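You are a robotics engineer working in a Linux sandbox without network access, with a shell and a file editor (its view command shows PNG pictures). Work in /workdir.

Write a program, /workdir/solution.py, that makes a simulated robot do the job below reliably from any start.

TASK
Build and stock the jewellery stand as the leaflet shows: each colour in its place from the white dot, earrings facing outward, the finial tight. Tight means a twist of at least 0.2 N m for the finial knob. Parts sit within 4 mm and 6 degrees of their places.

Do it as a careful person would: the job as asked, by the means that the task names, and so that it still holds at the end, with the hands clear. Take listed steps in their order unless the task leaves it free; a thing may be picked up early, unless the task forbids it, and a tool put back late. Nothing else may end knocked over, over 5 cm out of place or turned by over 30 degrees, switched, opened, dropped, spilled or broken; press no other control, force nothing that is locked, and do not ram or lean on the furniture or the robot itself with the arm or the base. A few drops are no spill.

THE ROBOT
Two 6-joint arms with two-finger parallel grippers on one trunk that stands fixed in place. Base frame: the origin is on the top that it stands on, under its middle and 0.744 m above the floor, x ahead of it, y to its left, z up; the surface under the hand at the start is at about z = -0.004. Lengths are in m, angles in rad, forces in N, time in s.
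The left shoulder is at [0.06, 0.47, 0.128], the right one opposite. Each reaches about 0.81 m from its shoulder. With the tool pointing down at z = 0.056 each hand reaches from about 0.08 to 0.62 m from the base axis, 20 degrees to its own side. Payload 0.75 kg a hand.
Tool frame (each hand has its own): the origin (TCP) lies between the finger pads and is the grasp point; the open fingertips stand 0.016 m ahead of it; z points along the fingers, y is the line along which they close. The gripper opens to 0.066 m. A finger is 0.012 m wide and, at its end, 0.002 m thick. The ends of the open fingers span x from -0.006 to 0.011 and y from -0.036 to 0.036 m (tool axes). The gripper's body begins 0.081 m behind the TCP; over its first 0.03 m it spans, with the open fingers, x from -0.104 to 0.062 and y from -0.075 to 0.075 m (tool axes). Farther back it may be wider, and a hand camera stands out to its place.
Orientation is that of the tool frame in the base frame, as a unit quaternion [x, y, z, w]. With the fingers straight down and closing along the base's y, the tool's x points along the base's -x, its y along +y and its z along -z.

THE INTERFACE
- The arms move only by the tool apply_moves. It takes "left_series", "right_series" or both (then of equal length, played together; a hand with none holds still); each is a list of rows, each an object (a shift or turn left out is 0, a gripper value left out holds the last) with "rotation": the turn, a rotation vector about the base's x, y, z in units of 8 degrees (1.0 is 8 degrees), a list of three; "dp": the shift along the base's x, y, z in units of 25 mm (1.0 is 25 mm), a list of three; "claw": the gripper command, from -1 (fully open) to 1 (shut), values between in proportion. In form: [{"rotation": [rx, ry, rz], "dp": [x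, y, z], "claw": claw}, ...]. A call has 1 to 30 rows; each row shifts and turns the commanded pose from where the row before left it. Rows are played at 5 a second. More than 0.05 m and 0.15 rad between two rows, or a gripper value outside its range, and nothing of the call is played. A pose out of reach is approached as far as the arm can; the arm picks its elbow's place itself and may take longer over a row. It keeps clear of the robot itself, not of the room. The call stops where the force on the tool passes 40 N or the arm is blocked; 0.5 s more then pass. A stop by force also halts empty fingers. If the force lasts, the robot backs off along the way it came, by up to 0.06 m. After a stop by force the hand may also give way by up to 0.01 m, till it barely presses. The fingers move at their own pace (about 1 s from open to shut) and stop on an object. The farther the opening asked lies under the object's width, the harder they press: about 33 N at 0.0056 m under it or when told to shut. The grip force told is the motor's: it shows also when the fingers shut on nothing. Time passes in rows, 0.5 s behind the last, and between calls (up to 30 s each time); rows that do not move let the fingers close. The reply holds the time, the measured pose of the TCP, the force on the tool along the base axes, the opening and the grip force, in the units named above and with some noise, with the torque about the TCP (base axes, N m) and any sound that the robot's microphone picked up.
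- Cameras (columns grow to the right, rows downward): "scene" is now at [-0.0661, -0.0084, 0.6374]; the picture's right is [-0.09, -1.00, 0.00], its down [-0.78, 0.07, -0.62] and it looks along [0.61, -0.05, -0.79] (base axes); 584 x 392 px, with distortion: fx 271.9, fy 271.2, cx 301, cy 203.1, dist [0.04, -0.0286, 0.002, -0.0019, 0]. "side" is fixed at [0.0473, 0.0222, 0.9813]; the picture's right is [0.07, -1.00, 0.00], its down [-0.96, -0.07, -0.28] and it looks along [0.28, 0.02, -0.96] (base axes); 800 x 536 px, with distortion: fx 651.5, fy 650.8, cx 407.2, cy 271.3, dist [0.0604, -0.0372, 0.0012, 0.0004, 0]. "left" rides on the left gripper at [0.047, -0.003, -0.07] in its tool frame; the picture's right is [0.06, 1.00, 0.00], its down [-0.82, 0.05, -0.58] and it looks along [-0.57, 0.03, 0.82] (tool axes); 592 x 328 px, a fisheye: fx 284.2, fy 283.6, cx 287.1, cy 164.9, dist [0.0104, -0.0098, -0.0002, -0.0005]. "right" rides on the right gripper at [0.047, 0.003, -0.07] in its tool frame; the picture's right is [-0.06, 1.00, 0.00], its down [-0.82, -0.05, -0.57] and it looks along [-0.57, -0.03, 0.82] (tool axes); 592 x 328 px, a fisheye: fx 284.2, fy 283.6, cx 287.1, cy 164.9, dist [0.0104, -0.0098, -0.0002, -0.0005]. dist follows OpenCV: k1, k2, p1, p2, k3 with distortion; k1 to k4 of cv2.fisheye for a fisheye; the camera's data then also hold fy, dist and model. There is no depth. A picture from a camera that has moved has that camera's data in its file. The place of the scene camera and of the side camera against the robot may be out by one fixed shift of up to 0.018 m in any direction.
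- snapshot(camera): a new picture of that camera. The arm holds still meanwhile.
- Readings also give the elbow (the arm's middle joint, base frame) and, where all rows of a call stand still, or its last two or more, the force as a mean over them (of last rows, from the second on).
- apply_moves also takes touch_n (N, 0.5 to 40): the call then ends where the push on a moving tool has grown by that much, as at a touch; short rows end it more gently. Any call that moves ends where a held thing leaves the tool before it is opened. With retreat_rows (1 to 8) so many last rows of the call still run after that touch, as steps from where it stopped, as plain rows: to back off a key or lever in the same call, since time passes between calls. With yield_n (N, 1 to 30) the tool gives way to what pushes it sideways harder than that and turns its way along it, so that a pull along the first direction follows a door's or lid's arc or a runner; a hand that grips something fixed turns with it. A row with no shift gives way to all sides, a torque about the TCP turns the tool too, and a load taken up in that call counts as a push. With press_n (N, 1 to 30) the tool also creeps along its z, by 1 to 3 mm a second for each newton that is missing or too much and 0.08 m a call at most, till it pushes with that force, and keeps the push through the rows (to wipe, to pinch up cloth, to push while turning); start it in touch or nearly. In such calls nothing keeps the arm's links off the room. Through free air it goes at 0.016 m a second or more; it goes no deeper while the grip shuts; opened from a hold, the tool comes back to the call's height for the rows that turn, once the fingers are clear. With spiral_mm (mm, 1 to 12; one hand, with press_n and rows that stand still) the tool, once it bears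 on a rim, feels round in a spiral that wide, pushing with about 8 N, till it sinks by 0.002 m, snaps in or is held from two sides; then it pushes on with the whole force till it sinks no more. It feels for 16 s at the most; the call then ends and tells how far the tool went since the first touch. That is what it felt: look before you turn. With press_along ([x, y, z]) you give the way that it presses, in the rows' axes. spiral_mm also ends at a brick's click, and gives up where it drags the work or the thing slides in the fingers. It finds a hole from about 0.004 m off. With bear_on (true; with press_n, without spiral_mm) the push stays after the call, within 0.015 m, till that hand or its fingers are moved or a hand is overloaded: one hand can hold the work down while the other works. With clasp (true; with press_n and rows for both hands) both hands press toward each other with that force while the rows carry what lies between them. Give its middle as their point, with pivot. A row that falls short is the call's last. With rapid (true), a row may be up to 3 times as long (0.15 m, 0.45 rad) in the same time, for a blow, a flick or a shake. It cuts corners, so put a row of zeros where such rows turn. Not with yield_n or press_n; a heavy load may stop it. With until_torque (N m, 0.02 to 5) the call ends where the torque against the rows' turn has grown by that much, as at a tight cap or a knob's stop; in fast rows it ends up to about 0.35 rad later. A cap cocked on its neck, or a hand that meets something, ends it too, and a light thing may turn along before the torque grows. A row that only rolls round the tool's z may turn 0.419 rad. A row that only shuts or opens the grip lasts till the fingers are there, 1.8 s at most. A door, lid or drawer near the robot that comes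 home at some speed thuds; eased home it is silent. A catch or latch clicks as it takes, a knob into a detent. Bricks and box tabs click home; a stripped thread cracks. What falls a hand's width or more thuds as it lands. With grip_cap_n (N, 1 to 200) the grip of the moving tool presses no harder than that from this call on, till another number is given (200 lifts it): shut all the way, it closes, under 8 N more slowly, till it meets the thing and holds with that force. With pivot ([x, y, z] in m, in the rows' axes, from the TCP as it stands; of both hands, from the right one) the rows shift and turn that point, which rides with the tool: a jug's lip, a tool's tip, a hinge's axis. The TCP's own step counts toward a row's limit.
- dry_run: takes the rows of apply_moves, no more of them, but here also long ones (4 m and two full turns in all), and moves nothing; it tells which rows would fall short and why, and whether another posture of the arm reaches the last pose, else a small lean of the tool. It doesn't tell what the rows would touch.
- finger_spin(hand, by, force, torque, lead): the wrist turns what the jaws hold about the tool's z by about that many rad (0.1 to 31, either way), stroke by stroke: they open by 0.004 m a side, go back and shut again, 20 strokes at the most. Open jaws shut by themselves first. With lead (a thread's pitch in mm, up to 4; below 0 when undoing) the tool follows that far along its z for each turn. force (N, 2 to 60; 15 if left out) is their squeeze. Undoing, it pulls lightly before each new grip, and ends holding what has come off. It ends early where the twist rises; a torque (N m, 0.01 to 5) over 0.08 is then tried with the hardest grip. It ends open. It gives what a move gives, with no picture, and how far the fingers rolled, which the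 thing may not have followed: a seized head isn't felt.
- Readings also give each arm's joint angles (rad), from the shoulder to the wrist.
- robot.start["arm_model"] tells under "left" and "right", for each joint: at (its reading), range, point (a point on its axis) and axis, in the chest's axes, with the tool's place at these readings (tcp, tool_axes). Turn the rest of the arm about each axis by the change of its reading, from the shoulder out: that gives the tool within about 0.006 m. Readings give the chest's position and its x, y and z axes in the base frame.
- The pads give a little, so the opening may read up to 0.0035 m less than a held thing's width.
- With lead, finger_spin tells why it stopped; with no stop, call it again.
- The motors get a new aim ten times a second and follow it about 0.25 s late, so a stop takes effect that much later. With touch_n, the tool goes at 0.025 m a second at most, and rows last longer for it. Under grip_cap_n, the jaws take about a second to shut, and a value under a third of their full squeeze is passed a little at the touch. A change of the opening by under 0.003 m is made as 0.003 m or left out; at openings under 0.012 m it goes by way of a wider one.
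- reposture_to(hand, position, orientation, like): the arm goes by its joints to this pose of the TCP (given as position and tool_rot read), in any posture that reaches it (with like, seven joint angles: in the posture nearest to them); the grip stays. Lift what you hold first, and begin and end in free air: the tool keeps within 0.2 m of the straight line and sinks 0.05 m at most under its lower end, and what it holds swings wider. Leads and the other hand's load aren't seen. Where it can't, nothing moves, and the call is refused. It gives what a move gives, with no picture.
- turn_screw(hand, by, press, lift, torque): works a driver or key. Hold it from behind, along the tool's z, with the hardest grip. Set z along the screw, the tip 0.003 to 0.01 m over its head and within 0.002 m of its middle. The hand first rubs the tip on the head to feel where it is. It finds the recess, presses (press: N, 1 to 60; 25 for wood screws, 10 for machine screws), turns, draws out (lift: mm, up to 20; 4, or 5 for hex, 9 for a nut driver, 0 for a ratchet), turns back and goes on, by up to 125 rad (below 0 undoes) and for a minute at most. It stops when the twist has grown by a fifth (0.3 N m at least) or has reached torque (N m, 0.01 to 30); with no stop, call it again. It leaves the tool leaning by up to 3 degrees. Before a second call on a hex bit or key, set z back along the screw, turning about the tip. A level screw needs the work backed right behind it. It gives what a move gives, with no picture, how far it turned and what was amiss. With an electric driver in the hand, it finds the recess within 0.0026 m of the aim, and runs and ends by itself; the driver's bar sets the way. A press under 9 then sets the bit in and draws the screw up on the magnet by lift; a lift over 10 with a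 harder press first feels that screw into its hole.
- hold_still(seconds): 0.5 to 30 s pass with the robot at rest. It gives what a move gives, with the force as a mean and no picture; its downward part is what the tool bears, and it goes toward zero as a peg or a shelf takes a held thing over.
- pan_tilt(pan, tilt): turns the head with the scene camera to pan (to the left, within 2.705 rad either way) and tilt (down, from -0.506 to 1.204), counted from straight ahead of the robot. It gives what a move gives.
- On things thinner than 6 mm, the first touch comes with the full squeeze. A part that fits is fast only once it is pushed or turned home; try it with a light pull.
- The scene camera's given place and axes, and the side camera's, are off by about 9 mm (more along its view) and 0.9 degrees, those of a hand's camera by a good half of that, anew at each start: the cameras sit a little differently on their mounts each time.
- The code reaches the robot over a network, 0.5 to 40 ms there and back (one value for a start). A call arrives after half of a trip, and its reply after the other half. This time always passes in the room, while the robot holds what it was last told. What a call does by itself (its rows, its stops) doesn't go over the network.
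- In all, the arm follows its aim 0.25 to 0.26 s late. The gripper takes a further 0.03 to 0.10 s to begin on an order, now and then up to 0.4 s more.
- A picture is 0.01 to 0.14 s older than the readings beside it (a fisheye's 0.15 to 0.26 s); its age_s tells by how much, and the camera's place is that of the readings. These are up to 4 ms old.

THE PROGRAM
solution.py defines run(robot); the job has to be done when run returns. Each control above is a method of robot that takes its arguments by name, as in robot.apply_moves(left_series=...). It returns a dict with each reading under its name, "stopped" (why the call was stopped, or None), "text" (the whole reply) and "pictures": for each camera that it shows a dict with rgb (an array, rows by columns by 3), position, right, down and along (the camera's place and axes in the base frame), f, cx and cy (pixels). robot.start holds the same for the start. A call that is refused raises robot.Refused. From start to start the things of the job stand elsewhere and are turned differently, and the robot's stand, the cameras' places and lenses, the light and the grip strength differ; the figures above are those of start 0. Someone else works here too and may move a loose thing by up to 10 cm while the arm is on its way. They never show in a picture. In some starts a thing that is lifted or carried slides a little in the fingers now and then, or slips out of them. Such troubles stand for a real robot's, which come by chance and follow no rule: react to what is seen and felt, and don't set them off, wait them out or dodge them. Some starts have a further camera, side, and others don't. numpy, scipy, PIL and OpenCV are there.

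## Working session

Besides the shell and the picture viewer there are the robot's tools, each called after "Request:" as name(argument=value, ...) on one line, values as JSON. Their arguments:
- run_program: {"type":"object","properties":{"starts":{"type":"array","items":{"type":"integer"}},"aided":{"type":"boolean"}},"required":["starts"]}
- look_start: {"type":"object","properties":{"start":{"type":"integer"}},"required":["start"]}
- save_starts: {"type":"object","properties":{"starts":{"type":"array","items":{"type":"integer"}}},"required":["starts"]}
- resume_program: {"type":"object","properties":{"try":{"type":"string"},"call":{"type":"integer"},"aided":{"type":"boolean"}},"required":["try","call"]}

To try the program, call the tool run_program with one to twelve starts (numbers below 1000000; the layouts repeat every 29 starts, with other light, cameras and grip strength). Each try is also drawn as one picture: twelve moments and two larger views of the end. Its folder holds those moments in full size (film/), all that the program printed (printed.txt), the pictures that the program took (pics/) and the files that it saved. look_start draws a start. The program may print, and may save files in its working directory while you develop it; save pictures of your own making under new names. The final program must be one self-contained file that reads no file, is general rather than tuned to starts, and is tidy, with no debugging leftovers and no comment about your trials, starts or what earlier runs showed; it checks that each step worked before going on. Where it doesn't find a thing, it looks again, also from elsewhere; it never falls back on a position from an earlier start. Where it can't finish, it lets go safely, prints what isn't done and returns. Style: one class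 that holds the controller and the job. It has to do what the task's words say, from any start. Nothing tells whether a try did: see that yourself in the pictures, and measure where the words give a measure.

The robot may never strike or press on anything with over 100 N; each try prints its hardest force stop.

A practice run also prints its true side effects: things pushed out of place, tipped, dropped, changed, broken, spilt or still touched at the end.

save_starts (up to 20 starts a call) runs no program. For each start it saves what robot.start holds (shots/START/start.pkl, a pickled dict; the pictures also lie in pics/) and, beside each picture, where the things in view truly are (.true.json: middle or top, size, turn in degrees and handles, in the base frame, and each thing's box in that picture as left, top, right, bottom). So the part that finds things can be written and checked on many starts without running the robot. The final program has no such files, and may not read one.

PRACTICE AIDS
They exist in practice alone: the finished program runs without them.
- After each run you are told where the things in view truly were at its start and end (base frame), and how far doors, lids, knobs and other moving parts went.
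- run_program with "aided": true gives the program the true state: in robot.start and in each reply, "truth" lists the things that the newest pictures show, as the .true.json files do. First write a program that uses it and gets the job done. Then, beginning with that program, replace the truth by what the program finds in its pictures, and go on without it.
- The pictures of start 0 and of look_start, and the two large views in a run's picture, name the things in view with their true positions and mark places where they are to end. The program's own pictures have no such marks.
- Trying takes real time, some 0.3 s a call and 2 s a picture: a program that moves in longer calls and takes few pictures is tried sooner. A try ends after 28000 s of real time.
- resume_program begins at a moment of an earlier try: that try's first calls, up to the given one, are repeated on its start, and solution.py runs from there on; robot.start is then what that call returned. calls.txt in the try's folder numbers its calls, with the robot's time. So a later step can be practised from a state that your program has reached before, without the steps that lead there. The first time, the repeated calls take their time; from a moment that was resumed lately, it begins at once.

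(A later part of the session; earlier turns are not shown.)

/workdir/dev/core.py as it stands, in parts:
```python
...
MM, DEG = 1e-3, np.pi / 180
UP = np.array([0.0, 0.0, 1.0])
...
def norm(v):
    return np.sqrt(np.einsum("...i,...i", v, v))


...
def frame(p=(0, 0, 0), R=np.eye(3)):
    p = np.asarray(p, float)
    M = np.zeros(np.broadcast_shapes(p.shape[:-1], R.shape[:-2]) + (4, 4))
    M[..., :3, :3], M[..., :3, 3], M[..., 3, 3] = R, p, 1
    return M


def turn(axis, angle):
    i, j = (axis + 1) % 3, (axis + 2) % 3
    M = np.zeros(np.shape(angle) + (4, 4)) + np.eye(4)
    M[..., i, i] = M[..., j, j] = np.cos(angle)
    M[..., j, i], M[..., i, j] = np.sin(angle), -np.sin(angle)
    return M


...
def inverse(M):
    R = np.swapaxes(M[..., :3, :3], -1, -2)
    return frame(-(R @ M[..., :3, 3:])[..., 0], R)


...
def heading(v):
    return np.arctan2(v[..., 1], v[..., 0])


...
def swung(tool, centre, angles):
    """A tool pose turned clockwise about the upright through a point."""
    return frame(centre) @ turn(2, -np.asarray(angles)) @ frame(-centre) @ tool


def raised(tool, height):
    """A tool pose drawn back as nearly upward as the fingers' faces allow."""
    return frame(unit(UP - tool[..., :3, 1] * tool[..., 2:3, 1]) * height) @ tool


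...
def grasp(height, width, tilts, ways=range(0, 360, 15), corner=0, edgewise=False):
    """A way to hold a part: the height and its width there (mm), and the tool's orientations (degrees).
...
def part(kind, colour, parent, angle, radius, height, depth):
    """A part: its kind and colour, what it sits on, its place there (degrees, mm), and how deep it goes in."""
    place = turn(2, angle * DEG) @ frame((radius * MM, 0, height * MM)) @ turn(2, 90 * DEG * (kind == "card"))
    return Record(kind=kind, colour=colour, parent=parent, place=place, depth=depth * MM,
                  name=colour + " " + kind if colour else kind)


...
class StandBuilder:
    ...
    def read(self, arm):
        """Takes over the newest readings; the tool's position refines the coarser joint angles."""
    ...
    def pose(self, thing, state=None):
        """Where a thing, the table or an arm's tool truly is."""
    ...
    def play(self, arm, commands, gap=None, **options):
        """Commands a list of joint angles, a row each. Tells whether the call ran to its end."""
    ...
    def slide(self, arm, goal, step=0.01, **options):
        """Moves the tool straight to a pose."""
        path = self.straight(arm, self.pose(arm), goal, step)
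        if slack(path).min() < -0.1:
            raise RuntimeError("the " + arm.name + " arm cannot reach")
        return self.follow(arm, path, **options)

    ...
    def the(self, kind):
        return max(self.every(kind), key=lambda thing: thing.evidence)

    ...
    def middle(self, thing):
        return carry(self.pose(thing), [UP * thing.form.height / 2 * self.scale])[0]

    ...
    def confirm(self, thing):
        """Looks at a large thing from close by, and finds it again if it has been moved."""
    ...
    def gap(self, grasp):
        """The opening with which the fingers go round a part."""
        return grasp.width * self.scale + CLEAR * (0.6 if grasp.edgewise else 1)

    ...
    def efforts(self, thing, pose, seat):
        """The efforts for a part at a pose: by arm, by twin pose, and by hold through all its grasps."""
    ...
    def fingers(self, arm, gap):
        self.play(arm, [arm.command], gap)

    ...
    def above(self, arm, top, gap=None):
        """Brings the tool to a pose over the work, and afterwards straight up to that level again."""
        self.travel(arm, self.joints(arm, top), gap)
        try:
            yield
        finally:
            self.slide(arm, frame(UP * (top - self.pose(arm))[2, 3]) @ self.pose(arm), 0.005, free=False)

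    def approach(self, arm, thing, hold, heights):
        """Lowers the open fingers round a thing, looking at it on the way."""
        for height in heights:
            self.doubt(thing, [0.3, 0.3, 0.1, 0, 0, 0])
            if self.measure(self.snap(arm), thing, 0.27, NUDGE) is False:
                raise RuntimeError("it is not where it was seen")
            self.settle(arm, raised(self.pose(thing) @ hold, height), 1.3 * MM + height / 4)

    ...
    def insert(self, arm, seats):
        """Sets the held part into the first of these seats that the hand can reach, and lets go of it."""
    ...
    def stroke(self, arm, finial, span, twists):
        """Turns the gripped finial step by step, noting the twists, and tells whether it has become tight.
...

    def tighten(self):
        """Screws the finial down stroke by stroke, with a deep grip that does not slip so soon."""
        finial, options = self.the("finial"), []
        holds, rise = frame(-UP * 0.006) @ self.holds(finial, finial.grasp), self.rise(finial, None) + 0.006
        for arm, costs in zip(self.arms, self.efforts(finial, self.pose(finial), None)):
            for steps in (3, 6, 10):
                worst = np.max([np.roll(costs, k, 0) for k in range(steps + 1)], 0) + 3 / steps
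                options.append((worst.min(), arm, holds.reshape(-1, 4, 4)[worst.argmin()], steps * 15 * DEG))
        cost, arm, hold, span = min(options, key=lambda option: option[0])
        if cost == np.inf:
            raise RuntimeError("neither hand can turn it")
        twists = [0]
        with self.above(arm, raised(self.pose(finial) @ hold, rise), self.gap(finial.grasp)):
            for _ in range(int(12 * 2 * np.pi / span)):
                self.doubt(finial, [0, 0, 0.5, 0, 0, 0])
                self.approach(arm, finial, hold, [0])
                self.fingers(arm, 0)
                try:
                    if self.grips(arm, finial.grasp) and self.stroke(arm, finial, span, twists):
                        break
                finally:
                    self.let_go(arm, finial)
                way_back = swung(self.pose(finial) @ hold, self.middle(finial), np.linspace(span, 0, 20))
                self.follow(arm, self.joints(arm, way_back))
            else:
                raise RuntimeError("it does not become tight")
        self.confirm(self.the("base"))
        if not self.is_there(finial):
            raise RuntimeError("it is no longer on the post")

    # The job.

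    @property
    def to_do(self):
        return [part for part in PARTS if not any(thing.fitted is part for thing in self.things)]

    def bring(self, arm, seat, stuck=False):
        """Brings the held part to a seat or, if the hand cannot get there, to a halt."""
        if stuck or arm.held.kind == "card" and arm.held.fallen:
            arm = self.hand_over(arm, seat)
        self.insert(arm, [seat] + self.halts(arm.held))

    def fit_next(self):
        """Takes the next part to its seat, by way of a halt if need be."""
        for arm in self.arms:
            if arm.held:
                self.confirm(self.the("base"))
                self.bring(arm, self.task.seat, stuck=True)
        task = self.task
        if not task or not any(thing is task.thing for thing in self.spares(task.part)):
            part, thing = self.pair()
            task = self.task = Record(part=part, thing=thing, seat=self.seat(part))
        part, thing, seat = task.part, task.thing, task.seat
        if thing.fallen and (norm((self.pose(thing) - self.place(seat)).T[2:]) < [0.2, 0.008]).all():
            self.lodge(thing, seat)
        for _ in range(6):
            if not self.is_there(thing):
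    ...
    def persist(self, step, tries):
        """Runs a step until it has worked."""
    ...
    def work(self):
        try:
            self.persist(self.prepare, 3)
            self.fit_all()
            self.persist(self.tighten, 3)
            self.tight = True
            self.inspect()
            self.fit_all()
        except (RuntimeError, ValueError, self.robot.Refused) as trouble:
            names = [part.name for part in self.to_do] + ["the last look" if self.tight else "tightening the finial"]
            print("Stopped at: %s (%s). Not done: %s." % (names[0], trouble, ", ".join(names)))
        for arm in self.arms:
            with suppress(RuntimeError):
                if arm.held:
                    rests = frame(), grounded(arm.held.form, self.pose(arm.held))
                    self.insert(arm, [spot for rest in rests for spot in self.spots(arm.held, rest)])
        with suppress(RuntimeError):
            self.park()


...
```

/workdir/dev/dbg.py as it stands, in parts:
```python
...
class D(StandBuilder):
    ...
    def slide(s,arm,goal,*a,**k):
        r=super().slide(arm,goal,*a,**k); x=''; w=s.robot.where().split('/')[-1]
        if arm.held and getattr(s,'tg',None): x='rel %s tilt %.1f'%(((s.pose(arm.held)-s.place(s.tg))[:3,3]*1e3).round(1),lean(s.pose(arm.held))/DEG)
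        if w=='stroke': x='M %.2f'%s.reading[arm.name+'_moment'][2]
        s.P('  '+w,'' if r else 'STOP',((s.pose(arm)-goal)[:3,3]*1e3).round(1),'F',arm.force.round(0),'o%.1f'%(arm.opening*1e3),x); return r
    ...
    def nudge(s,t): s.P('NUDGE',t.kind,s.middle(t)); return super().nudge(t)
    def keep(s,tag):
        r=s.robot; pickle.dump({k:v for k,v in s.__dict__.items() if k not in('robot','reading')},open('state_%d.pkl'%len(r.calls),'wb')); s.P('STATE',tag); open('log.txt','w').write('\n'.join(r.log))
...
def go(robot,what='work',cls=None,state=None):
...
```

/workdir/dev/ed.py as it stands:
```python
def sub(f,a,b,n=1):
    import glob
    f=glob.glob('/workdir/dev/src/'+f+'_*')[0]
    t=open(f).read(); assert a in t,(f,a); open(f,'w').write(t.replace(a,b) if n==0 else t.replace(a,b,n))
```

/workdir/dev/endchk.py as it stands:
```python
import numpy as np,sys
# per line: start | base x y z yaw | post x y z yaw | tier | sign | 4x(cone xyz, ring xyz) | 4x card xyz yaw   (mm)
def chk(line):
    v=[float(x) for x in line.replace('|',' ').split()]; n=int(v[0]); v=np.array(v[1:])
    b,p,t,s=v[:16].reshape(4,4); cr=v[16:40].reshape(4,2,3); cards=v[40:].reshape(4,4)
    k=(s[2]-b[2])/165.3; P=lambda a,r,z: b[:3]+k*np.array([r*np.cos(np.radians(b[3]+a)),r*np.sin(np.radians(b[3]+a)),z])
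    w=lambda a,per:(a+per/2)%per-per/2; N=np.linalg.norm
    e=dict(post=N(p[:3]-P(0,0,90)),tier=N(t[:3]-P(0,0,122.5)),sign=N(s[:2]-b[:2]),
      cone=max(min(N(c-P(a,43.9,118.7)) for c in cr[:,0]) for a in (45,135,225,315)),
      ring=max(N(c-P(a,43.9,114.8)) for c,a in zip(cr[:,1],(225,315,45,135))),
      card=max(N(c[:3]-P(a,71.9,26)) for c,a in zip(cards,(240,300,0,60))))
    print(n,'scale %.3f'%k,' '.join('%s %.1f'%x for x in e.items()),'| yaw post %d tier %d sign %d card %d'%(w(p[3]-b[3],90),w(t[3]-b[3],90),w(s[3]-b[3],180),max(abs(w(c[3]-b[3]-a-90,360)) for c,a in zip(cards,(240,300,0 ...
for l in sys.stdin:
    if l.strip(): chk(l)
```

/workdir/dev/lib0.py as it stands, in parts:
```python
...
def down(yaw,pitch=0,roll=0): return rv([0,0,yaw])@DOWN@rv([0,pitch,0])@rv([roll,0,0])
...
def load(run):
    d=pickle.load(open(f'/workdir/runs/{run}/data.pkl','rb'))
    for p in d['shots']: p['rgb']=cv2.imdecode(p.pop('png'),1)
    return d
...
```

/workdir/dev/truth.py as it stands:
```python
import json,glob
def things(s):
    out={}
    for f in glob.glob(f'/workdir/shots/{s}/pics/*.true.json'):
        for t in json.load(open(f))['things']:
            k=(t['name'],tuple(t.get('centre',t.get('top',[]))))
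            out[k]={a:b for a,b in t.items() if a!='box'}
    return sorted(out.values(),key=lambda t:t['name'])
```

View /tmp/v/b.png

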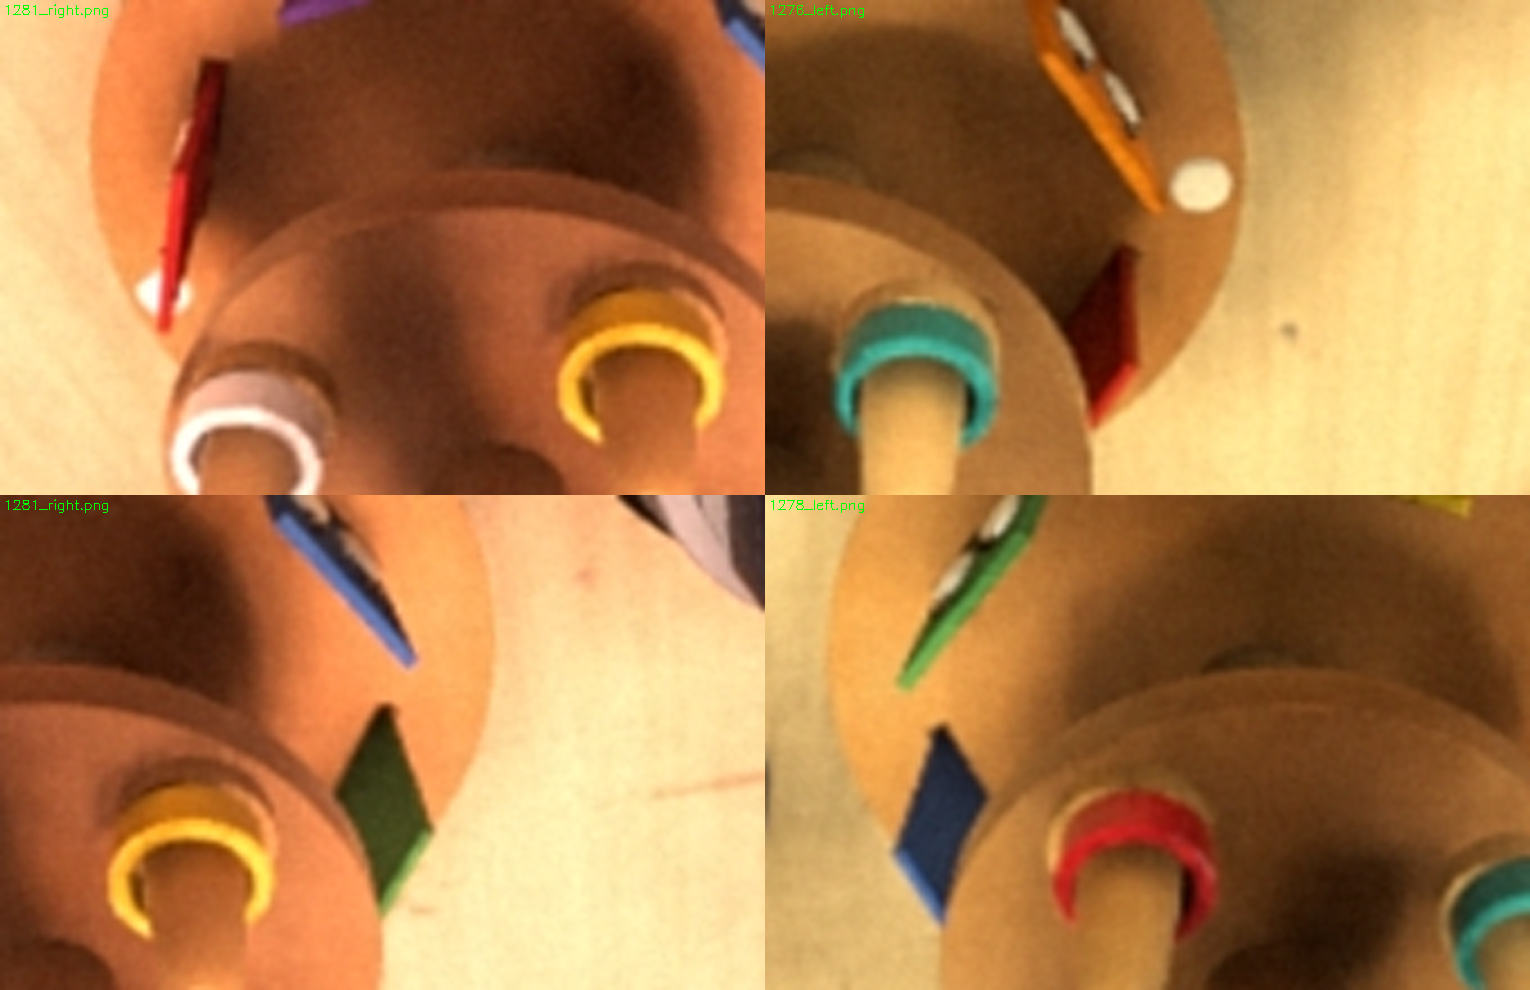

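```bash
cd /workdir/dev; cat d5.py; cat rec.py; cat tq4.py; cat tl.py
```

```text
from util import *
from truth import things
import glob,time,sys
class Lazy(dict):
    def __missing__(s,k):
        if k!='rgb': raise KeyError(k)
        return cv2.imread(s['file'])[...,::-1].copy()
def RUN(r,n): return loadrun(glob.glob('/workdir/runs/%s_start%s/data.pkl'%(r,n))[0])
def loadrun(f):
    d=pickle.load(open(f,'rb'))
    F=sorted(glob.glob(f.replace('data.pkl','pics/*.png')),key=lambda x:int(x.split('/')[-1].split('_')[0]))[-len(d['shots']):]
    d['shots']=[Lazy(p,file=x) for p,x in zip(d['shots'],F)]
    return d
class B(StandBuilder):
    def note(s,v,f): print('%s %d %d;'%(f.kind[:2],f.share*100,f.so*100),end=' '); return super().note(v,f)
if __name__=='__main__':
  ims=[]
  for f in sorted(glob.glob('/workdir/runs/01[12]*/data.pkl')):
    n=int(f.split('start')[1].split('/')[0]); d=loadrun(f); b=B(Replay(d)); t0=time.time()
    v=replay_view(b,d['shots'][0]); S=b.discover(v,LARGE); print(n,'%.1f'%(time.time()-t0))
    ims.append(draw(v,[(b.as_seen(v,t),visible(t.form,b.as_seen(v,t))) for t in S],400,False))
  mont(ims,'/tmp/v/b.png',4)
from util import *
import time,traceback
class Rec:
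    """records readings and pictures"""
    def __init__(s,r): s.r=r; s.start=r.start; s.Refused=r.Refused; s.last=s.slim(r.start); s.shots=[]; s.log=[]; s.calls=[]; s.tag=''; s.truth=r.start.get('truth')
    def slim(s,d): return {k:v for k,v in d.items() if k not in('pictures','truth')}
    def where(s): return '/'.join(f.name for f in traceback.extract_stack() if f.filename.endswith('core.py'))
    def snapshot(s,camera):
        r=s.r.snapshot(camera=camera); p=dict(r['pictures'][camera],cam=camera,tag=s.where(),read=s.last,truth=r.get('truth'),call=len(s.calls)); s.truth=r.get('truth')
        p.pop('rgb'); s.shots.append(p); s.calls.append(('snapshot',camera,len(s.shots)-1,p['tag'])); return r
    def __getattr__(s,n):
        def f(**k):
            r=getattr(s.r,n)(**k); s.last=s.slim(r); s.calls.append((n,k,s.last,s.where())); return r
        return f
    def save(s,**k): pickle.dump(dict(start=s.slim(s.start),shots=s.shots,log=s.log,calls=s.calls,**k),open('data.pkl','wb'))
from d5 import *
for f in sorted(sum([glob.glob('/workdir/runs/%s*/data.pkl'%r) for r in sys.argv[1:]],[])):
    d=pickle.load(open(f,'rb')); out=[]; y0=None; prev=None; M=[]
    for c in d['calls']:
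        if 'tighten' not in c[3]: continue
        if c[0]=='snapshot':
            t=[t for t in d['shots'][c[2]]['truth'] or [] if 'base' in t['name']]
            if t:
                y0=t[0]['yaw'] if y0 is None else y0; y=(y0-t[0]['yaw']+180)%360-180
                if y!=prev and y: out.append('(%d)'%y)
                prev=y
        elif 'stroke' in c[3]: m=c[2][('left' if 'left_series' in c[1] else 'right')+'_moment'][2]; out.append('%d'%round(100*m)); M.append(m)
        elif 'let_go' in c[3] and out[-1]!='|': out.append('|')
    if M: print(f.split('/')[3][9:],len(M),'med %.2f'%np.median(M),' '.join(out[-20:]))
"""tilted things on the stand over time"""
from d5 import *
for f in sorted(sum([glob.glob('/workdir/runs/%s*/data.pkl'%r) for r in sys.argv[1:]],[])):
    d=pickle.load(open(f,'rb')); last={}; out=[]
    for i,p in enumerate(d['shots']):
        T=p['truth'] or []; tier=[t for t in T if 'tier' in t['name'] and t['centre'][2]>.1]
        for t in T:
            if tier and ('cone' in t['name'] or 'resin' in t['name']) and norm(np.subtract(t['centre'],tier[0]['centre']))<.055 and t.get('tilt',0)%180>3 and t.get('tilt',0)<170:
                k=(kind(t),t['tilt'])
                if k not in last: last[k]=1; out.append((i,p['call'],p['tag'].split('/')[-3:-1],k,t['centre']))
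    if out: print(f.split('/')[3],out[:8])
```

```bash
cd /workdir/dev; cat > tw.py <<'P'
"""ring offsets from the base, before and after tightening"""
from d5 import *
A=[];B_=[]
def offs(T):
    b=[t for t in T if 'base' in t['name']]
    if not b: return None
    b=b[0]; k=b['size'][0]/.196; out=[]
    for t in T:
        d=np.subtract(t['centre'],b['centre'])[:2]*1e3
        if 'resin' in t['name'] and norm(d)<55:
            a=((heading(d)/DEG-b['yaw'])%90-45)*DEG; out.append((norm(d)*np.cos(a)-43.9*k,norm(d)*np.sin(a)))
    y=[[(t['yaw']-b['yaw']+45)%90-45 for t in T if n in t['name']] for n in('post','tier','sign')]
    return (np.array(out),np.ravel(y)) if len(out)==4 and all(y) else None
for f in sorted(sum([glob.glob('/workdir/runs/%s*/data.pkl'%r) for r in sys.argv[1:]],[])):
    d=pickle.load(open(f,'rb')); S=d['shots']; I=[i for i,p in enumerate(S) if 'tighten' in p['tag']]
    if not I or not S[-1]['truth']: continue
    a=[o for o in (offs(p['truth']) for p in S[:I[0]+1]) if o]; e=[o for o in (offs(p['truth']) for p in S[I[-1]:]) if o]
    if not a or not e: continue
    P={k:M for k,c,M,_ in d['things']}; est=[(heading((inverse(P['base'])@P[k])[:,0])/DEG+45)%90-45 for k in('post','tier','sign')]
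    print(f.split('/')[3],'before',a[-1][1],'after',e[-1][1],'est',np.round(est,1),'worst ring %.1f -> %.1f'%(norm(a[-1][0]).max(),norm(e[-1][0]).max())); A.append(a[-1][0]); B_.append(e[-1][0])
for X in A,B_: X=np.array(X); print(X.mean((0,1)),X.std((0,1)),(norm(X).max(1)>4).sum(),(norm(X).max(1)>3.5).sum(),len(X))
P
python tw.py 039 041 045
```

```text
039_start117 before [ 0. -1.  2.] after [-2. -4. -2.] est [ 0.1 -0.1 -0.8] worst ring 2.8 -> 3.4
039_start118 before [0. 1. 0.] after [-1. -4. -4.] est [-0.1  0.3 -0.1] worst ring 1.7 -> 4.5
039_start119 before [ 0. -1.  0.] after [-2. -3. -2.] est [-0.4  0.3 -1. ] worst ring 1.3 -> 4.1
039_start120 before [ 0. -1.  1.] after [-1. -3. -1.] est [-0.2 -0.7  0.2] worst ring 1.4 -> 2.3
039_start121 before [-1. -2.  0.] after [-2. -4. -2.] est [-0.2 -0.1 -0.8] worst ring 3.2 -> 5.5
039_start125 before [-1.  0.  0.] after [-2. -3. -3.] est [-0.1  0.3 -1.1] worst ring 0.9 -> 2.4
039_start126 before [0. 0. 0.] after [-2. -3. -3.] est [-0.2 -0.1 -0.2] worst ring 1.3 -> 3.3
039_start136 before [1. 2. 1.] after [-1. -1. -2.] est [-0.3  0.  -0.6] worst ring 1.8 -> 2.0
039_start30 before [0. 0. 0.] after [-2. -2. -2.] est [-0.5 -0.1 -0.7] worst ring 2.2 -> 1.0
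041_start122 before [1. 1. 1.] after [-2. -2. -2.] est [-1.3 -1.3 -2. ] worst ring 2.3 -> 2.1
041_start123 before [0. 0. 0.] after [-2. -3. -3.] est [-2.  -3.2 -3.3] worst ring 1.1 -> 3.0
041_start124 before [0. 0. 0.] after [-2. -2. -2.] est [-1.8 -2.5 -2.6] worst ring 1.6 -> 2.8
041_start127 before [2. 3. 2.] after [-2. -4. -5.] est [-2.6 -2.1 -3.8] worst ring 2.7 -> 3.3
041_start128 before [0. 1. 0.] after [-2. -3. -4.] est [-2.5 -3.6 -3.9] worst ring 2.1 -> 2.8
041_start130 before [0. 0. 1.] after [-2. -2. -2.] est [-1.3 -2.5 -2.1] worst ring 0.9 -> 2.5
041_start131 before [0. 0. 0.] after [-2. -2. -2.] est [-1.6 -2.  -2.6] worst ring 1.9 -> 1.4
041_start132 before [0. 0. 0.] after [-2. -2. -3.] est [-2.1 -2.  -4. ] worst ring 1.3 -> 2.4
041_start147 before [ 0.  0. -1.] after [-2. -3. -3.] est [-1.5 -2.3 -2.7] worst ring 2.0 -> 2.2
045_start1004 before [0. 1. 1.] after [-2. -1. -2.] est [-1.4 -1.  -2.2] worst ring 2.3 -> 1.9
045_start1005 before [-1. -1. -1.] after [-2. -3. -3.] est [-1.9 -2.7 -2.5] worst ring 1.4 -> 2.6
045_start1009 before [0. 1. 1.] after [-2. -4. -5.] est [-3.1 -4.1 -4.5] worst ring 2.6 -> 4.2
045_start1011 before [1. 1. 2.] after [-2. -3. -3.] est [-2.1 -3.2 -2.9] worst ring 1.8 -> 3.5
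045_start1012 before [1. 1. 1.] after [-2. -5. -5.] est [-2.9 -4.8 -5.5] worst ring 1.8 -> 4.5
045_start1013 before [ 0. -1.  0.] after [-2. -3. -3.] est [-1.8 -2.8 -2.4] worst ring 1.5 -> 3.3
045_start1014 before [-1. -4. -1.] after [-1. -4. -2.] est [-3.3 -4.7 -2.5] worst ring 5.4 -> 5.3
045_start1021 before [1. 1. 2.] after [-2. -5. -4.] est [-3.1 -4.2 -3.8] worst ring 2.2 -> 4.2
045_start1036 before [0. 0. 0.] after [-2. -3. -3.] est [-1.5 -1.5 -2. ] worst ring 1.7 -> 2.7
045_start1044 before [-1.  0. -1.] after [-2. -4. -5.] est [-2.4 -3.8 -4.1] worst ring 1.4 -> 4.0
045_start111 before [-1. -2. -1.] after [-1. -2. -2.] est [-1.5 -2.5 -1.8] worst ring 2.7 -> 4.1
[-0.01  0.11] [0.88 1.4 ] 1 1 29
[-0.2  -2.17] [0.89 1.24] 9 10 29
```

```bash
cd /workdir/dev; python - <<'P'
from ed import sub
sub('8' if 'def tighten' in open('src/8_work.py').read() else '7','''    def tighten(self):
        """Screws the finial down stroke by stroke, with a deep grip that does not slip so soon."""
        finial, options = self.the("finial"), []
        holds, rise = frame(-UP * 0.006) @ self.holds(finial, finial.grasp), self.rise(finial, None) + 0.006
        for arm, costs in zip(self.arms, self.efforts(finial, self.pose(finial), None)):
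            for steps in (3, 6, 10):
                worst = np.max([np.roll(costs, k, 0) for k in range(steps + 1)], 0) + 3 / steps
                options.append((worst.min(), arm, holds.reshape(-1, 4, 4)[worst.argmin()], steps * 15 * DEG))
        cost, arm, hold, span = min(options, key=lambda option: option[0])
        if cost == np.inf:
            raise RuntimeError("neither hand can turn it")
        twists = [0]
        with''','''    def crank(self, finial):
        """The arm with which to turn the finial, a deep hold that does not slip so soon, the span of a stroke,
        and the height from which to come down."""
        holds, options = frame(-UP * 0.006) @ self.holds(finial, finial.grasp), []
        for arm, costs in zip(self.arms, self.efforts(finial, self.pose(finial), None)):
            for steps in (3, 6, 10):
                worst = np.max([np.roll(costs, k, 0) for k in range(steps + 1)], 0) + 3 / steps
                options.append((worst.min(), arm, holds.reshape(-1, 4, 4)[worst.argmin()], steps * 15 * DEG))
        cost, arm, hold, span = min(options, key=lambda option: option[0])
        if cost == np.inf:
            raise RuntimeError("neither hand can turn it")
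        return arm, hold, span, self.rise(finial, None) + 0.006

    def tighten(self):
        """Screws the finial down stroke by stroke."""
        finial, twists = self.the("finial"), [0]
        arm, hold, span, rise = self.crank(finial)
        with''')
f='8' if 'def tighten' in open('src/8_work.py').read() else '7'
sub(f,'''            raise RuntimeError("it is no longer on the post")
''','''            raise RuntimeError("it is no longer on the post")

    def skew(self, kind):
        """How far a fitted part is turned anticlockwise on the base."""
        return heading((inverse(self.pose(self.the("base"))) @ self.pose(self.the(kind)))[:, 0])

    def square(self):
        """Tightening turns the post, and all that it carries, through their play.

        This turns them back by the finial, with a grip too light to loosen it."""
        finial = self.the("finial")
        arm, hold, span, rise = self.crank(finial)
        hold = turn(2, -span / 2) @ hold
        for allowed, most in ((0.8 * DEG, 3.5 * DEG), (1.2 * DEG, 2 * DEG), (2 * DEG, 2 * DEG)):
            angle = np.clip(0.7 * self.skew("tier") + 0.3 * self.skew("sign"), -most, most)
            if abs(angle) < allowed:
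                return
            with self.above(arm, raised(self.pose(finial) @ hold, rise), self.gap(finial.grasp)):
                self.approach(arm, finial, hold, [0])
                self.fingers(arm, finial.grasp.width * self.scale - 0.002)
                try:
                    self.slide(arm, swung(self.pose(arm), self.middle(finial), angle), free=False)
                finally:
                    self.fingers(arm, self.gap(finial.grasp))
            self.confirm(self.the("base"))
        if max(abs(self.skew("tier")), abs(self.skew("sign"))) > 5 * DEG:
            raise RuntimeError("it stays askew")
''')
sub('8','''            self.tight = True
''','''            self.tight = True
            self.persist(self.square, 2)
''')
sub('8','''            names = [part.name for part in self.to_do] + ["the last look" if self.tight else "tightening the finial"]
''','''            names = [part.name for part in self.to_do]
            names.append("squaring and checking the stand" if self.tight else "tightening the finial")
''')
P
./build.sh; awk 'length>120 {print FILENAME":"FNR": "length}' core.py
python - <<'P'
t=open('/workdir/dev/dbg.py').read()
if 'def skew' not in t:
    t=t.replace("    def keep(s,tag):","""    def skew(s,k):
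        r=super().skew(k); T=s.robot.truth or []; b=[t['yaw'] for t in T if 'base' in t['name']]
        s.P('SKEW',k,'%.1f'%(r/DEG),'true',[(t['yaw']-b[0]+45)%90-45 for t in T if b and any(n in t['name'] for n in('post','tier','sign'))]); return r
    def keep(s,tag):""").replace("if w=='stroke':","if w in('stroke','square'):")
    open('/workdir/dev/dbg.py','w').write(t)
P
grep -n "approach\|def stroke" core.py | tail; grep -h "fingers" ../runs/045_start1012/log.txt | tail -4; python - <<'P'
import sys; sys.path.insert(0,'/workdir/dev')
from d5 import *
for f in sorted(glob.glob('/workdir/runs/045*/data.pkl')):
    d=pickle.load(open(f,'rb')); L=[l for l in d['log'] if '  fingers' in l][-2:]; print(f.split('/')[3],'%.1f'%(26.8*d['scale']),[l.split('fingers')[1] for l in L])
P
ls ../runs/045_start1012/state_* | sort -t_ -k3 -n | tail -2
```

```text
138:def approaches(tilts, ways=range(0, 360, 15)):
642:    turns = approaches(sorted({sign * tilt for tilt in tilts for sign in (-1, 1)}), ways)
1040:        poses = frame(point) @ approaches(np.arange(-60, 61, 10))[:, :, None] @ frame(-sight)
1596:    def approach(self, arm, thing, hold, heights):
1607:            self.approach(arm, thing, hold, (rise / 2, 0))
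1644:        turns, options = approaches((-30, -15, 0, 15, 30), range(0, 360, 30)).reshape(-1, 4, 4), []
1686:        q = self.joints(giver, frame(MEETING) @ approaches((40, 55, 70))[:, :, None] @ rolls)
1849:    def stroke(self, arm, finial, span, twists):
1889:                self.approach(arm, finial, hold, [0])
1920:                self.approach(arm, finial, hold, [0])
942 t1777   fingers 23.9 32.7
960 t1800   fingers 38.0 0.1
964 t1808   fingers 23.9 32.5
972 t1815   fingers 38.0 0.1
045_start1004 26.4 [' 25.6 26.7', ' 39.2 0.0']
045_start1005 24.9 [' 23.9 25.0', ' 37.6 0.0']
045_start1009 25.4 [' 24.1 33.1', ' 38.4 0.2']
045_start1011 25.2 [' 24.5 20.5', ' 38.2 0.0']
045_start1012 25.1 [' 23.9 32.5', ' 38.0 0.1']
045_start1013 26.7 [' 25.8 30.8', ' 39.8 0.1']
045_start1014 26.6 [' 25.7 33.1', ' 39.6 0.0']
045_start1021 25.1 [' 24.1 24.0', ' 38.2 0.1']
045_start1036 25.5 [' 24.4 30.4', ' 38.5 0.1']
045_start1044 26.2 [' 25.1 33.2', ' 39.0 0.2']
045_start111 26.0 [' 24.6 32.8', ' 38.8 0.1']
045_start129 24.9 [' 12.5 32.7', ' 26.5 0.1']
../runs/045_start1012/state_665.pkl
../runs/045_start1012/state_736.pkl
```

```bash
cd /workdir; cat > solution.py <<'P'
import os; os.environ['OPENBLAS_NUM_THREADS']='1'
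import sys; sys.path.insert(0,'/workdir/dev')
from dbg import go,D
class T(D):
    def prepare(s): pass
def run(robot): go(robot,'work',T,'045_start1012/state_736.pkl')
P
```

```text
(no output)
```

Request:
resume_program(try="045_start1012", call=736, aided=true)

```text
start 1012: the program ran to its end; ended at 2346 s after 436 calls; force stops 0; side effects: none; picture: runs/047_start1012/film.png
truly, at the start (base frame, m): jewellery stand base middle [0.236, 0.038, 0.004], turned 171.0 degrees; stand post middle [0.206, -0.246, 0.085], turned 29.0 degrees; ring tier middle [0.466, 0.291, 0.02], turned -112.0 degrees; header sign middle [0.408, 0.136, 0.004], turned 81.0 degrees; ring cone middle [0.266, -0.112, 0.015], turned -98.0 degrees; resin ring middle [0.234, -0.157, -0.004], turned -42.0 degrees; ring cone middle [0.35, -0.366, 0.015], turned -11.0 degrees; resin ring middle [0.586, -0.139, -0.004], turned 12.0 degrees; ring cone middle [0.484, -0.282, 0.015], turned -176.0 degrees; resin ring middle [0.491, -0.104, -0.004], turned 121.0 degrees; ring cone middle [0.334, -0.175, 0.015], turned -18.0 degrees; resin ring middle [0.288, -0.281, -0.004], turned 78.0 degrees; drop earring card middle [0.312, 0.283, 0.024], turned -87.0 degrees; drop earring card middle [0.27, 0.214, 0.024], turned -87.0 degrees; drop earring card middle [0.264, 0.349, 0.024], turned -87.0 degrees; drop earring card middle [0.315, 0.216, 0.024], turned -87.0 degrees
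truly, at the end (base frame, m): jewellery stand base middle [0.252, 0.033, 0.004], turned 126.0 degrees; stand post middle [0.252, 0.033, 0.091], turned -144.0 degrees; ring tier middle [0.252, 0.033, 0.122], turned -57.0 degrees; header sign middle [0.252, 0.033, 0.164], turned 123.0 degrees; ring cone middle [0.292, 0.025, 0.119], turned 101.0 degrees; resin ring middle [0.292, 0.025, 0.115], turned 149.0 degrees; ring cone middle [0.26, 0.074, 0.119], turned -44.0 degrees; resin ring middle [0.261, 0.074, 0.115], turned 32.0 degrees; ring cone middle [0.243, -0.007, 0.119], turned 103.0 degrees; resin ring middle [0.212, 0.042, 0.115], turned 10.0 degrees; ring cone middle [0.212, 0.042, 0.119], turned 136.0 degrees; resin ring middle [0.242, -0.007, 0.115], turned 28.0 degrees; drop earring card middle [0.321, 0.041, 0.029], turned 96.0 degrees; drop earring card middle [0.28, 0.096, 0.029], turned 156.0 degrees; drop earring card middle [0.217, 0.089, 0.032], turned -143.0 degrees; drop earring card middle [0.183, 0.026, 0.029], turned -84.0 degrees
green card: it cannot be found; green card: it cannot be found; green card: neither hand can bring it there; green card: neither hand can bring it there; green card: neither hand can bring it there; green card: neither hand can bring it there; green card: neither hand can bring it there; green card: neither hand can bring it there; green card: neither hand can bring it there; green card: neither hand can bring it there; Stopped at: green card (neither hand can bring it there). Not done: green card, blue card, purple card, yellow card, orange card, red card, squaring and checking the stand.
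fitted 12 cpu 86
```

```bash
cd /workdir/dev; cp final_v1.py ../solution.py; cat lg.sh lc.sh; grep -n "SKEW\|TROUBLE\|FORGET\|STATE\|PICK" ../runs/047_start1012/log.txt | head -50; python tq4.py 047; python tq4.py 045_start1012
```

```text
#!/bin/bash
# lg.sh run start from to [full]
awk -v a=$3 -v b=$4 '$1>=a && $1<=b' /workdir/runs/$1_start$2/log.txt | if [ -n "$5" ]; then cat; else grep -v "settle\|  sink\|above\|  feel\|STATE\|let_go\|stroke"; fi | sed 's/  */ /g; s/\[0\. 0\. 0\. 0\. 0\. 0\.\]//' | cut -c1-125
#!/bin/bash
# compact log: lc.sh run start from to
./lg.sh $1 $2 $3 $4 full | python3 -c "
import sys,re
for l in sys.stdin:
    m=re.search(r'(\w+) (STOP )?\[(.*?)\] F \[(.*?)\](.*rel \[(.*?)\])?',l)
    if m: print(m.group(1)[:2]+':'+','.join('%.1f'%float(x) for x in (m.group(6) or m.group(3)).split())+'/%d'%float(m.group(4).split()[2]),end=' ')
    else: print('\n'+re.sub(r' t\d+','',l.strip()),end=' ')
"
1:0 t1424 STATE tighten
2:0 t1424 STATE tighten
262:244 t1838 STATE tighten
263:244 t1838 SKEW tier 4.8 true [-2.0, -5.0, -5.0]
264:244 t1838 SKEW sign 2.3 true [-2.0, -5.0, -5.0]
293:258 t1872 SKEW tier 4.0 true [-2.0, -5.0, -5.0]
294:258 t1872 SKEW sign 1.7 true [-2.0, -5.0, -5.0]
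322:271 t1902 SKEW tier 4.1 true [-2.0, -5.0, -5.0]
323:271 t1902 SKEW sign 1.8 true [-2.0, -5.0, -5.0]
351:282 t1928 SKEW tier 4.8 true [-2.0, -5.0, -6.0]
352:282 t1928 SKEW sign 2.1 true [-2.0, -5.0, -6.0]
375:292 t1948 FORGET card green [ 0.22 -0.02  0.03]
397:301 t1968 FORGET card orange [0.17 0.09 0.03]
418:309 t1981 FORGET card red [0.24 0.12 0.03]
438:317 t1991 FORGET card purple [0.29 0.08 0.03]
457:326 t2007 FORGET card blue [0.28 0.01 0.03]
475:334 t2018 FORGET card yellow [0.17 0.02 0.03]
484:355 t2072 STATE green card
497:378 t2157 FORGET card green [0.17 0.   0.03]
498:378 t2157 TROUBLE green card it cannot be found
499:378 t2157 STATE green card
513:403 t2249 FORGET card green [0.23 0.1  0.03]
514:403 t2249 TROUBLE green card it cannot be found
515:403 t2249 STATE green card
524:421 t2319 TROUBLE green card neither hand can bring it there
525:421 t2319 STATE green card
527:423 t2322 TROUBLE green card neither hand can bring it there
528:423 t2322 STATE green card
530:425 t2325 TROUBLE green card neither hand can bring it there
531:425 t2325 STATE green card
533:427 t2328 TROUBLE green card neither hand can bring it there
534:427 t2328 STATE green card
536:429 t2331 TROUBLE green card neither hand can bring it there
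537:429 t2331 STATE green card
539:431 t2334 TROUBLE green card neither hand can bring it there
540:431 t2334 STATE green card
542:433 t2337 TROUBLE green card neither hand can bring it there
543:433 t2337 STATE green card
545:435 t2340 TROUBLE green card neither hand can bring it there
1012 135 med 0.04 2 7 5 0 6 10 10 17 17 (32) 19 (37) | 27 35 28 (39) 28 (46) |
1012 135 med 0.04 3 4 7 8 21 17 (15) 27 (18) 26 (23) 22 (29) | (30) 32 39 39 (34) |
```

```bash
cd /workdir/dev; ./lg.sh 047 1012 185 272 full | cut -c1-110
```

```text
185 t1742 see finial 0.73/0.75 len373 sur1.7 [ 0.2 -0.6 -0.4 -0. -0. -0.8] #11
186 t1743 settle [ 0.4 -0.8 1.5] F [ 2. -7. 1.] o38.0 
187 t1744 settle [-0.2 0.7 0.5] F [ 3. -9. 3.] o38.0 
188 t1746 fingers 23.9 32.7
189 t1747 stroke [0.3 0.1 2.1] F [ 1. -5. 11.] o23.9 M -0.01
190 t1749 stroke [-0.3 0.6 2.3] F [-3. 7. -0.] o23.9 M 0.03
191 t1751 stroke [0.3 1. 2. ] F [-3. 6. 0.] o23.9 M 0.03
192 t1752 stroke [-0.4 1.2 2.3] F [-1. 4. -0.] o23.9 M 0.05
193 t1754 stroke [-0.3 1.3 2.2] F [-3. 6. 0.] o23.9 M 0.05
194 t1756 stroke [0.4 0.6 2.1] F [-3. 9. 0.] o23.9 M 0.02
195 t1758 stroke [-0.6 1.1 2. ] F [-3. 6. -0.] o23.9 M 0.05
196 t1759 stroke [ 0.3 -0. 2. ] F [-3. 7. -0.] o23.9 M 0.05
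197 t1761 stroke [0.1 0.8 1.9] F [ 3. -8. 0.] o23.9 M 0.05
198 t1763 stroke [-0. 0.8 2. ] F [ 2. -6. 0.] o23.9 M 0.08
199 t1764 let_go [-0.4 1.4 0.4] F [-2. 4. -0.] o23.9 
200 t1765 fingers 38.0 0.1
202 t1770 see finial 0.64/0.72 len379 sur3.2 MOVED [ 0.6 -1.6 -0.6 -0. -0. 0.1] #12
203 t1772 settle [0.2 0.5 0.7] F [ 3. -8. 2.] o38.0 
204 t1773 fingers 23.9 32.8
205 t1774 stroke [0.1 0.4 1.7] F [ 1. -5. 10.] o23.9 M 0.00
206 t1776 stroke [-0.2 0.6 2.2] F [-2. 4. 0.] o23.9 M 0.02
207 t1778 stroke [0. 0.8 2.4] F [-2. 4. -0.] o23.9 M 0.07
208 t1780 stroke [-0.6 1.2 2.1] F [-2. 6. -0.] o23.9 M 0.05
209 t1781 stroke [-0.3 1.2 2.3] F [-3. 7. 0.] o23.9 M 0.00
210 t1783 stroke [-0.2 0.8 2.2] F [-3. 9. -0.] o23.9 M 0.06
211 t1785 stroke [-0.4 1.4 2. ] F [-3. 7. 0.] o23.9 M 0.10
212 t1786 stroke [0.6 0.8 2.1] F [-3. 8. -1.] o23.9 M 0.10
213 t1788 stroke [0.8 2.2 2. ] F [ 1. -0. 0.] o23.9 M 0.17
214 t1790 stroke [1. 2.4 4. ] F [ 1. -1. 0.] o23.9 M 0.17
215 t1790 see sign 0.26/0.26 len308 sur2.2 BAD  #13
216 t1791 stroke [1.1 2.4 5.3] F [ 2. -4. 3.] o23.9 M 0.19
217 t1791 see sign 0.23/0.18 len289 sur1.4 BAD  #14
218 t1793 let_go [-0.8 1.8 0.3] F [-2. 4. -1.] o23.9 
219 t1794 fingers 38.0 0.0
221 t1799 see finial 0.21/0.81 len381 sur2.2 MOVED [-1.1 -4. -0.1 0. -0. -0.2] #15
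222 t1800 settle [-0.5 -0.1 0.8] F [ 3. -8. 2.] o38.0 
223 t1801 fingers 23.9 33.4
224 t1803 stroke [ 0.1 -0.7 3.9] F [ 2. -5. 13.] o23.9 M 0.27
225 t1803 see sign 0.13/0.14 len442 sur2.2 BAD  #16
226 t1804 stroke [ 0.4 -0. 2.9] F [-0. -1. 7.] o23.9 M 0.35
227 t1804 see sign 0.16/0.17 len431 sur2.7 BAD  #17
228 t1806 stroke [0.1 1.2 3. ] F [-2. 5. 1.] o23.9 M 0.28
229 t1806 see sign 0.20/0.19 len431 sur2.3 BAD  #18
230 t1808 stroke [-0.3 1.1 4.2] F [ 0. -1. 3.] o23.9 M 0.28
231 t1808 see sign 0.23/0.19 len399 sur1.8 BAD  #19
232 t1809 let_go [-0.1 0.4 -0. ] F [-1. 2. 0.] o23.9 
233 t1810 fingers 38.0 0.0
234 t1813 above [-0.8 1.3 4.6] F [-3. 7. -4.] o38.0 
236 t1818 see base 0.00 len513 sur5.6 BAD  #20
236 t1818 see tier 0.24 len465 sur2.0 BAD  #20
236 t1818 see sign 0.27 len456 sur2.7 BAD  #20
236 t1818 see card 0.74 len156 sur3.2 [13.6 -0.2 -0.4 0.3 -0.4 12.7] #20
236 t1818 see card 0.66 len109 sur2.3 [ 3.2 1.8 0.2 0.6 -0.3 1.2] #20
236 t1818 see card 0.00 len0 sur0.0 BAD  #20
236 t1818 see card 0.00 len0 sur0.0 BAD  #20
236 t1818 see card 0.44 len139 sur3.1 BAD  #20
236 t1818 see card 0.34 len151 sur0.2 BAD  #20
236 t1818 see post 0.25 len62 sur0.8 BAD  #20
236 t1818 see finial 0.78 len170 sur1.2 [ 0.4 -0.4 -0.5 0. 0. 0.1] #20
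236 t1818 see cone 0.00 len0 sur0.0 BAD  #20
236 t1818 see cone 0.00 len189 sur5.4 BAD  #20
236 t1818 see cone 0.21 len159 sur0.5 BAD  #20
236 t1818 see cone 0.32 len138 sur3.4 BAD  #20
236 t1818 see ring 0.00 len193 sur6.0 BAD  #20
236 t1818 see ring 0.00 len0 sur0.0 BAD  #20
236 t1818 see ring 0.00 len238 sur6.3 BAD  #20
236 t1818 see ring 0.24 len148 sur0.3 BAD  #20
242 t1835 see base 0.65 len421 sur0.8 [-1.2 -0.2 -0.5 0. -0. -1.9] #22
242 t1835 see tier 0.67 len513 sur1.0 [ 0.3 0.6 0.1 -0.1 0. -0.1] #22
242 t1835 see sign 0.24 len419 sur1.5 BAD  #22
242 t1835 see card 0.49 len53 sur1.9 BAD  #22
242 t1835 see card 0.23 len154 sur1.5 BAD  #22
242 t1835 see card 0.26 len102 sur0.3 BAD  #22
242 t1835 see card 0.00 len0 sur0.0 BAD  #22
242 t1835 see card 0.00 len0 sur0.0 BAD  #22
242 t1835 see card 0.21 len158 sur0.6 BAD  #22
242 t1835 see post 0.45 len69 sur0.1 BAD  #22
242 t1835 see finial 0.58 len167 sur1.8 [-1.2 0.2 -0.5 -0.1 -0.1 -0.6] #22
242 t1835 see cone 0.59 len52 sur1.4 [-0. 3.6 0.4 -0.1 0. 4.6] #22
242 t1835 see cone 0.73 len203 sur0.8 [ 0. -0.3 0.4 -0. -0. -0.3] #22
242 t1835 see cone 0.72 len189 sur0.4 [-0.1 0.1 0.1 -0. -0.1 0.1] #22
242 t1835 see cone 0.84 len78 sur0.6 [-0. -0.3 0.3 0. 0.1 -0.1] #22
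242 t1835 see ring 0.38 len203 sur0.4 BAD  #22
242 t1835 see ring 0.59 len93 sur1.0 [-0.1 -0.6 -0.4 -0. -0.1 -0.1] #22
242 t1835 see ring 0.38 len125 sur0.3 BAD  #22
242 t1835 see ring 0.81 len191 sur2.1 [0.6 0.5 0.6 0.1 0.1 0.2] #22
244 t1838 see finial 0.84 len197 sur1.0 [-0.2 0.9 -0.6 -0.2 -0.1 -0. ] #23
244 t1838 STATE tighten
244 t1838 SKEW tier 4.8 true [-2.0, -5.0, -5.0]
244 t1838 SKEW sign 2.3 true [-2.0, -5.0, -5.0]
247 t1849 see finial 0.77/0.77 len267 sur2.1 [ 0.2 2.4 1.4 0. 0. -0.1] #24
248 t1852 settle [-0.6 0.9 0.1] F [ 0. -2. 3.] o38.0 
249 t1853 settle [-0.5 0.8 0.1] F [-1. 3. -1.] o38.0 
250 t1854 settle [0.9 0.1 0.2] F [-0. 1. 0.] o38.0 
251 t1856 settle [-0.4 0.3 0.1] F [-1. 4. -2.] o38.0 
252 t1857 fingers 24.7 12.1
253 t1858 square [0.2 0.3 0.1] F [-2. 6. -2.] o24.7 M 0.13
254 t1860 fingers 38.8 0.0
255 t1862 above [-0.3 0.6 0.6] F [-3. 7. -4.] o38.8 
258 t1872 see base 0.57 len539 sur1.5 [ 1.2 0.8 -0.1 0.1 -0.1 -0.4] #25
258 t1872 see tier 0.69 len489 sur1.4 [ 0.6 0.3 -0.3 -0.1 0.1 -0.1] #25
258 t1872 see sign 0.25 len245 sur1.6 BAD  #25
258 t1872 see card 0.12 len192 sur0.8 BAD  #25
258 t1872 see card 0.16 len21 sur0.0 BAD  #25
258 t1872 see card 0.00 len0 sur0.0 BAD  #25
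258 t1872 see card 0.17 len80 sur0.1 BAD  #25
258 t1872 see card 0.27 len150 sur1.5 BAD  #25
258 t1872 see card 0.37 len109 sur0.5 BAD  #25
258 t1872 see post 0.38 len70 sur0.5 BAD  #25
258 t1872 see finial 0.78 len154 sur2.6 [ 0.3 1.3 -0.2 -0.1 0.1 -0.3] #25
258 t1872 see cone 0.67 len107 sur0.4 [ 0. -0.7 0.1 -0. 0. -0.9] #25
258 t1872 see cone 0.67 len188 sur0.7 [-0.2 -0. -0.1 0.1 -0.1 -0. ] #25
258 t1872 see cone 0.89 len41 sur0.8 [0.1 0.1 0.2 0.1 0. 0.2] #25
258 t1872 see cone 0.80 len206 sur0.4 [ 0. -0.1 0.1 -0. -0.1 -0.1] #25
258 t1872 see ring 0.59 len177 sur1.3 [ 0.4 0.1 -0.2 0.7 -0. 0. ] #25
258 t1872 see ring 0.66 len124 sur0.8 [-0.1 -0.2 0.2 0.2 -0.1 -0.1] #25
258 t1872 see ring 0.56 len207 sur2.5 [-0.3 0.2 0.6 0.7 -0.6 0.1] #25
258 t1872 see ring 0.62 len67 sur0.8 [-0.1 0.4 -0.3 0. -0.2 0.1] #25
258 t1872 SKEW tier 4.0 true [-2.0, -5.0, -5.0]
258 t1872 SKEW sign 1.7 true [-2.0, -5.0, -5.0]
261 t1882 see finial 0.79/0.80 len268 sur2.1 [-0.5 -1. -0.1 0. -0. 0.2] #26
262 t1884 settle [-0.5 -0.4 -3.5] F [ 3. -8. 2.] o38.8 
263 t1886 settle [ 0.1 -0.9 -2.7] F [ 3. -9. 2.] o38.8 
264 t1887 settle [-0.2 0. -0.6] F [ 1. -1. -2.] o38.8 
265 t1888 fingers 24.7 11.6
266 t1889 square [0. 0.1 0.1] F [-2. 3. 0.] o24.7 M 0.16
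267 t1890 fingers 38.8 0.0
268 t1893 above [0.1 0.8 1.7] F [-3. 8. -4.] o38.8 
271 t1902 see base 0.64 len494 sur0.3 [ 0.1 -0.1 -0.1 -0. -0. -0.2] #27
271 t1902 see tier 0.70 len489 sur0.5 [ 0.2 -0.1 0. -0. 0. 0. ] #27
271 t1902 see sign 0.31 len305 sur2.3 BAD  #27
271 t1902 see card 0.16 len167 sur0.4 BAD  #27
271 t1902 see card 0.08 len21 sur0.2 BAD  #27
271 t1902 see card 0.00 len0 sur0.0 BAD  #27
271 t1902 see card 0.13 len76 sur0.2 BAD  #27
271 t1902 see card 0.26 len150 sur1.6 BAD  #27
271 t1902 see card 0.39 len112 sur0.7 BAD  #27
271 t1902 see post 0.38 len70 sur0.3 BAD  #27
271 t1902 see finial 0.74 len160 sur1.2 [ 0.1 0.4 -0.1 -0. 0. -0.1] #27
271 t1902 see cone 0.69 len114 sur0.3 [ 0. -0. 0. -0.1 0.1 0. ] #27
271 t1902 see cone 0.68 len190 sur0.6 [-0.1 0.1 0. 0. -0.1 -0. ] #27
271 t1902 see cone 0.91 len43 sur0.4 [ 0. 0.1 0.1 0. -0. 0.1] #27
271 t1902 see cone 0.79 len206 sur0.1 [ 0. -0. 0. 0. 0. -0.] #27
271 t1902 see ring 0.74 len177 sur1.2 [0.2 0.1 0. 0.4 0.3 0. ] #27
271 t1902 see ring 0.67 len120 sur0.4 [-0. -0.1 0. -0. -0. -0. ] #27
271 t1902 see ring 0.61 len205 sur1.1 [-0.1 -0. 0.1 0.1 -0.1 0. ] #27
271 t1902 see ring 0.65 len64 sur0.4 [-0. 0.2 -0.1 -0. -0.1 0. ] #27
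271 t1902 SKEW tier 4.1 true [-2.0, -5.0, -5.0]
271 t1902 SKEW sign 1.8 true [-2.0, -5.0, -5.0]
```

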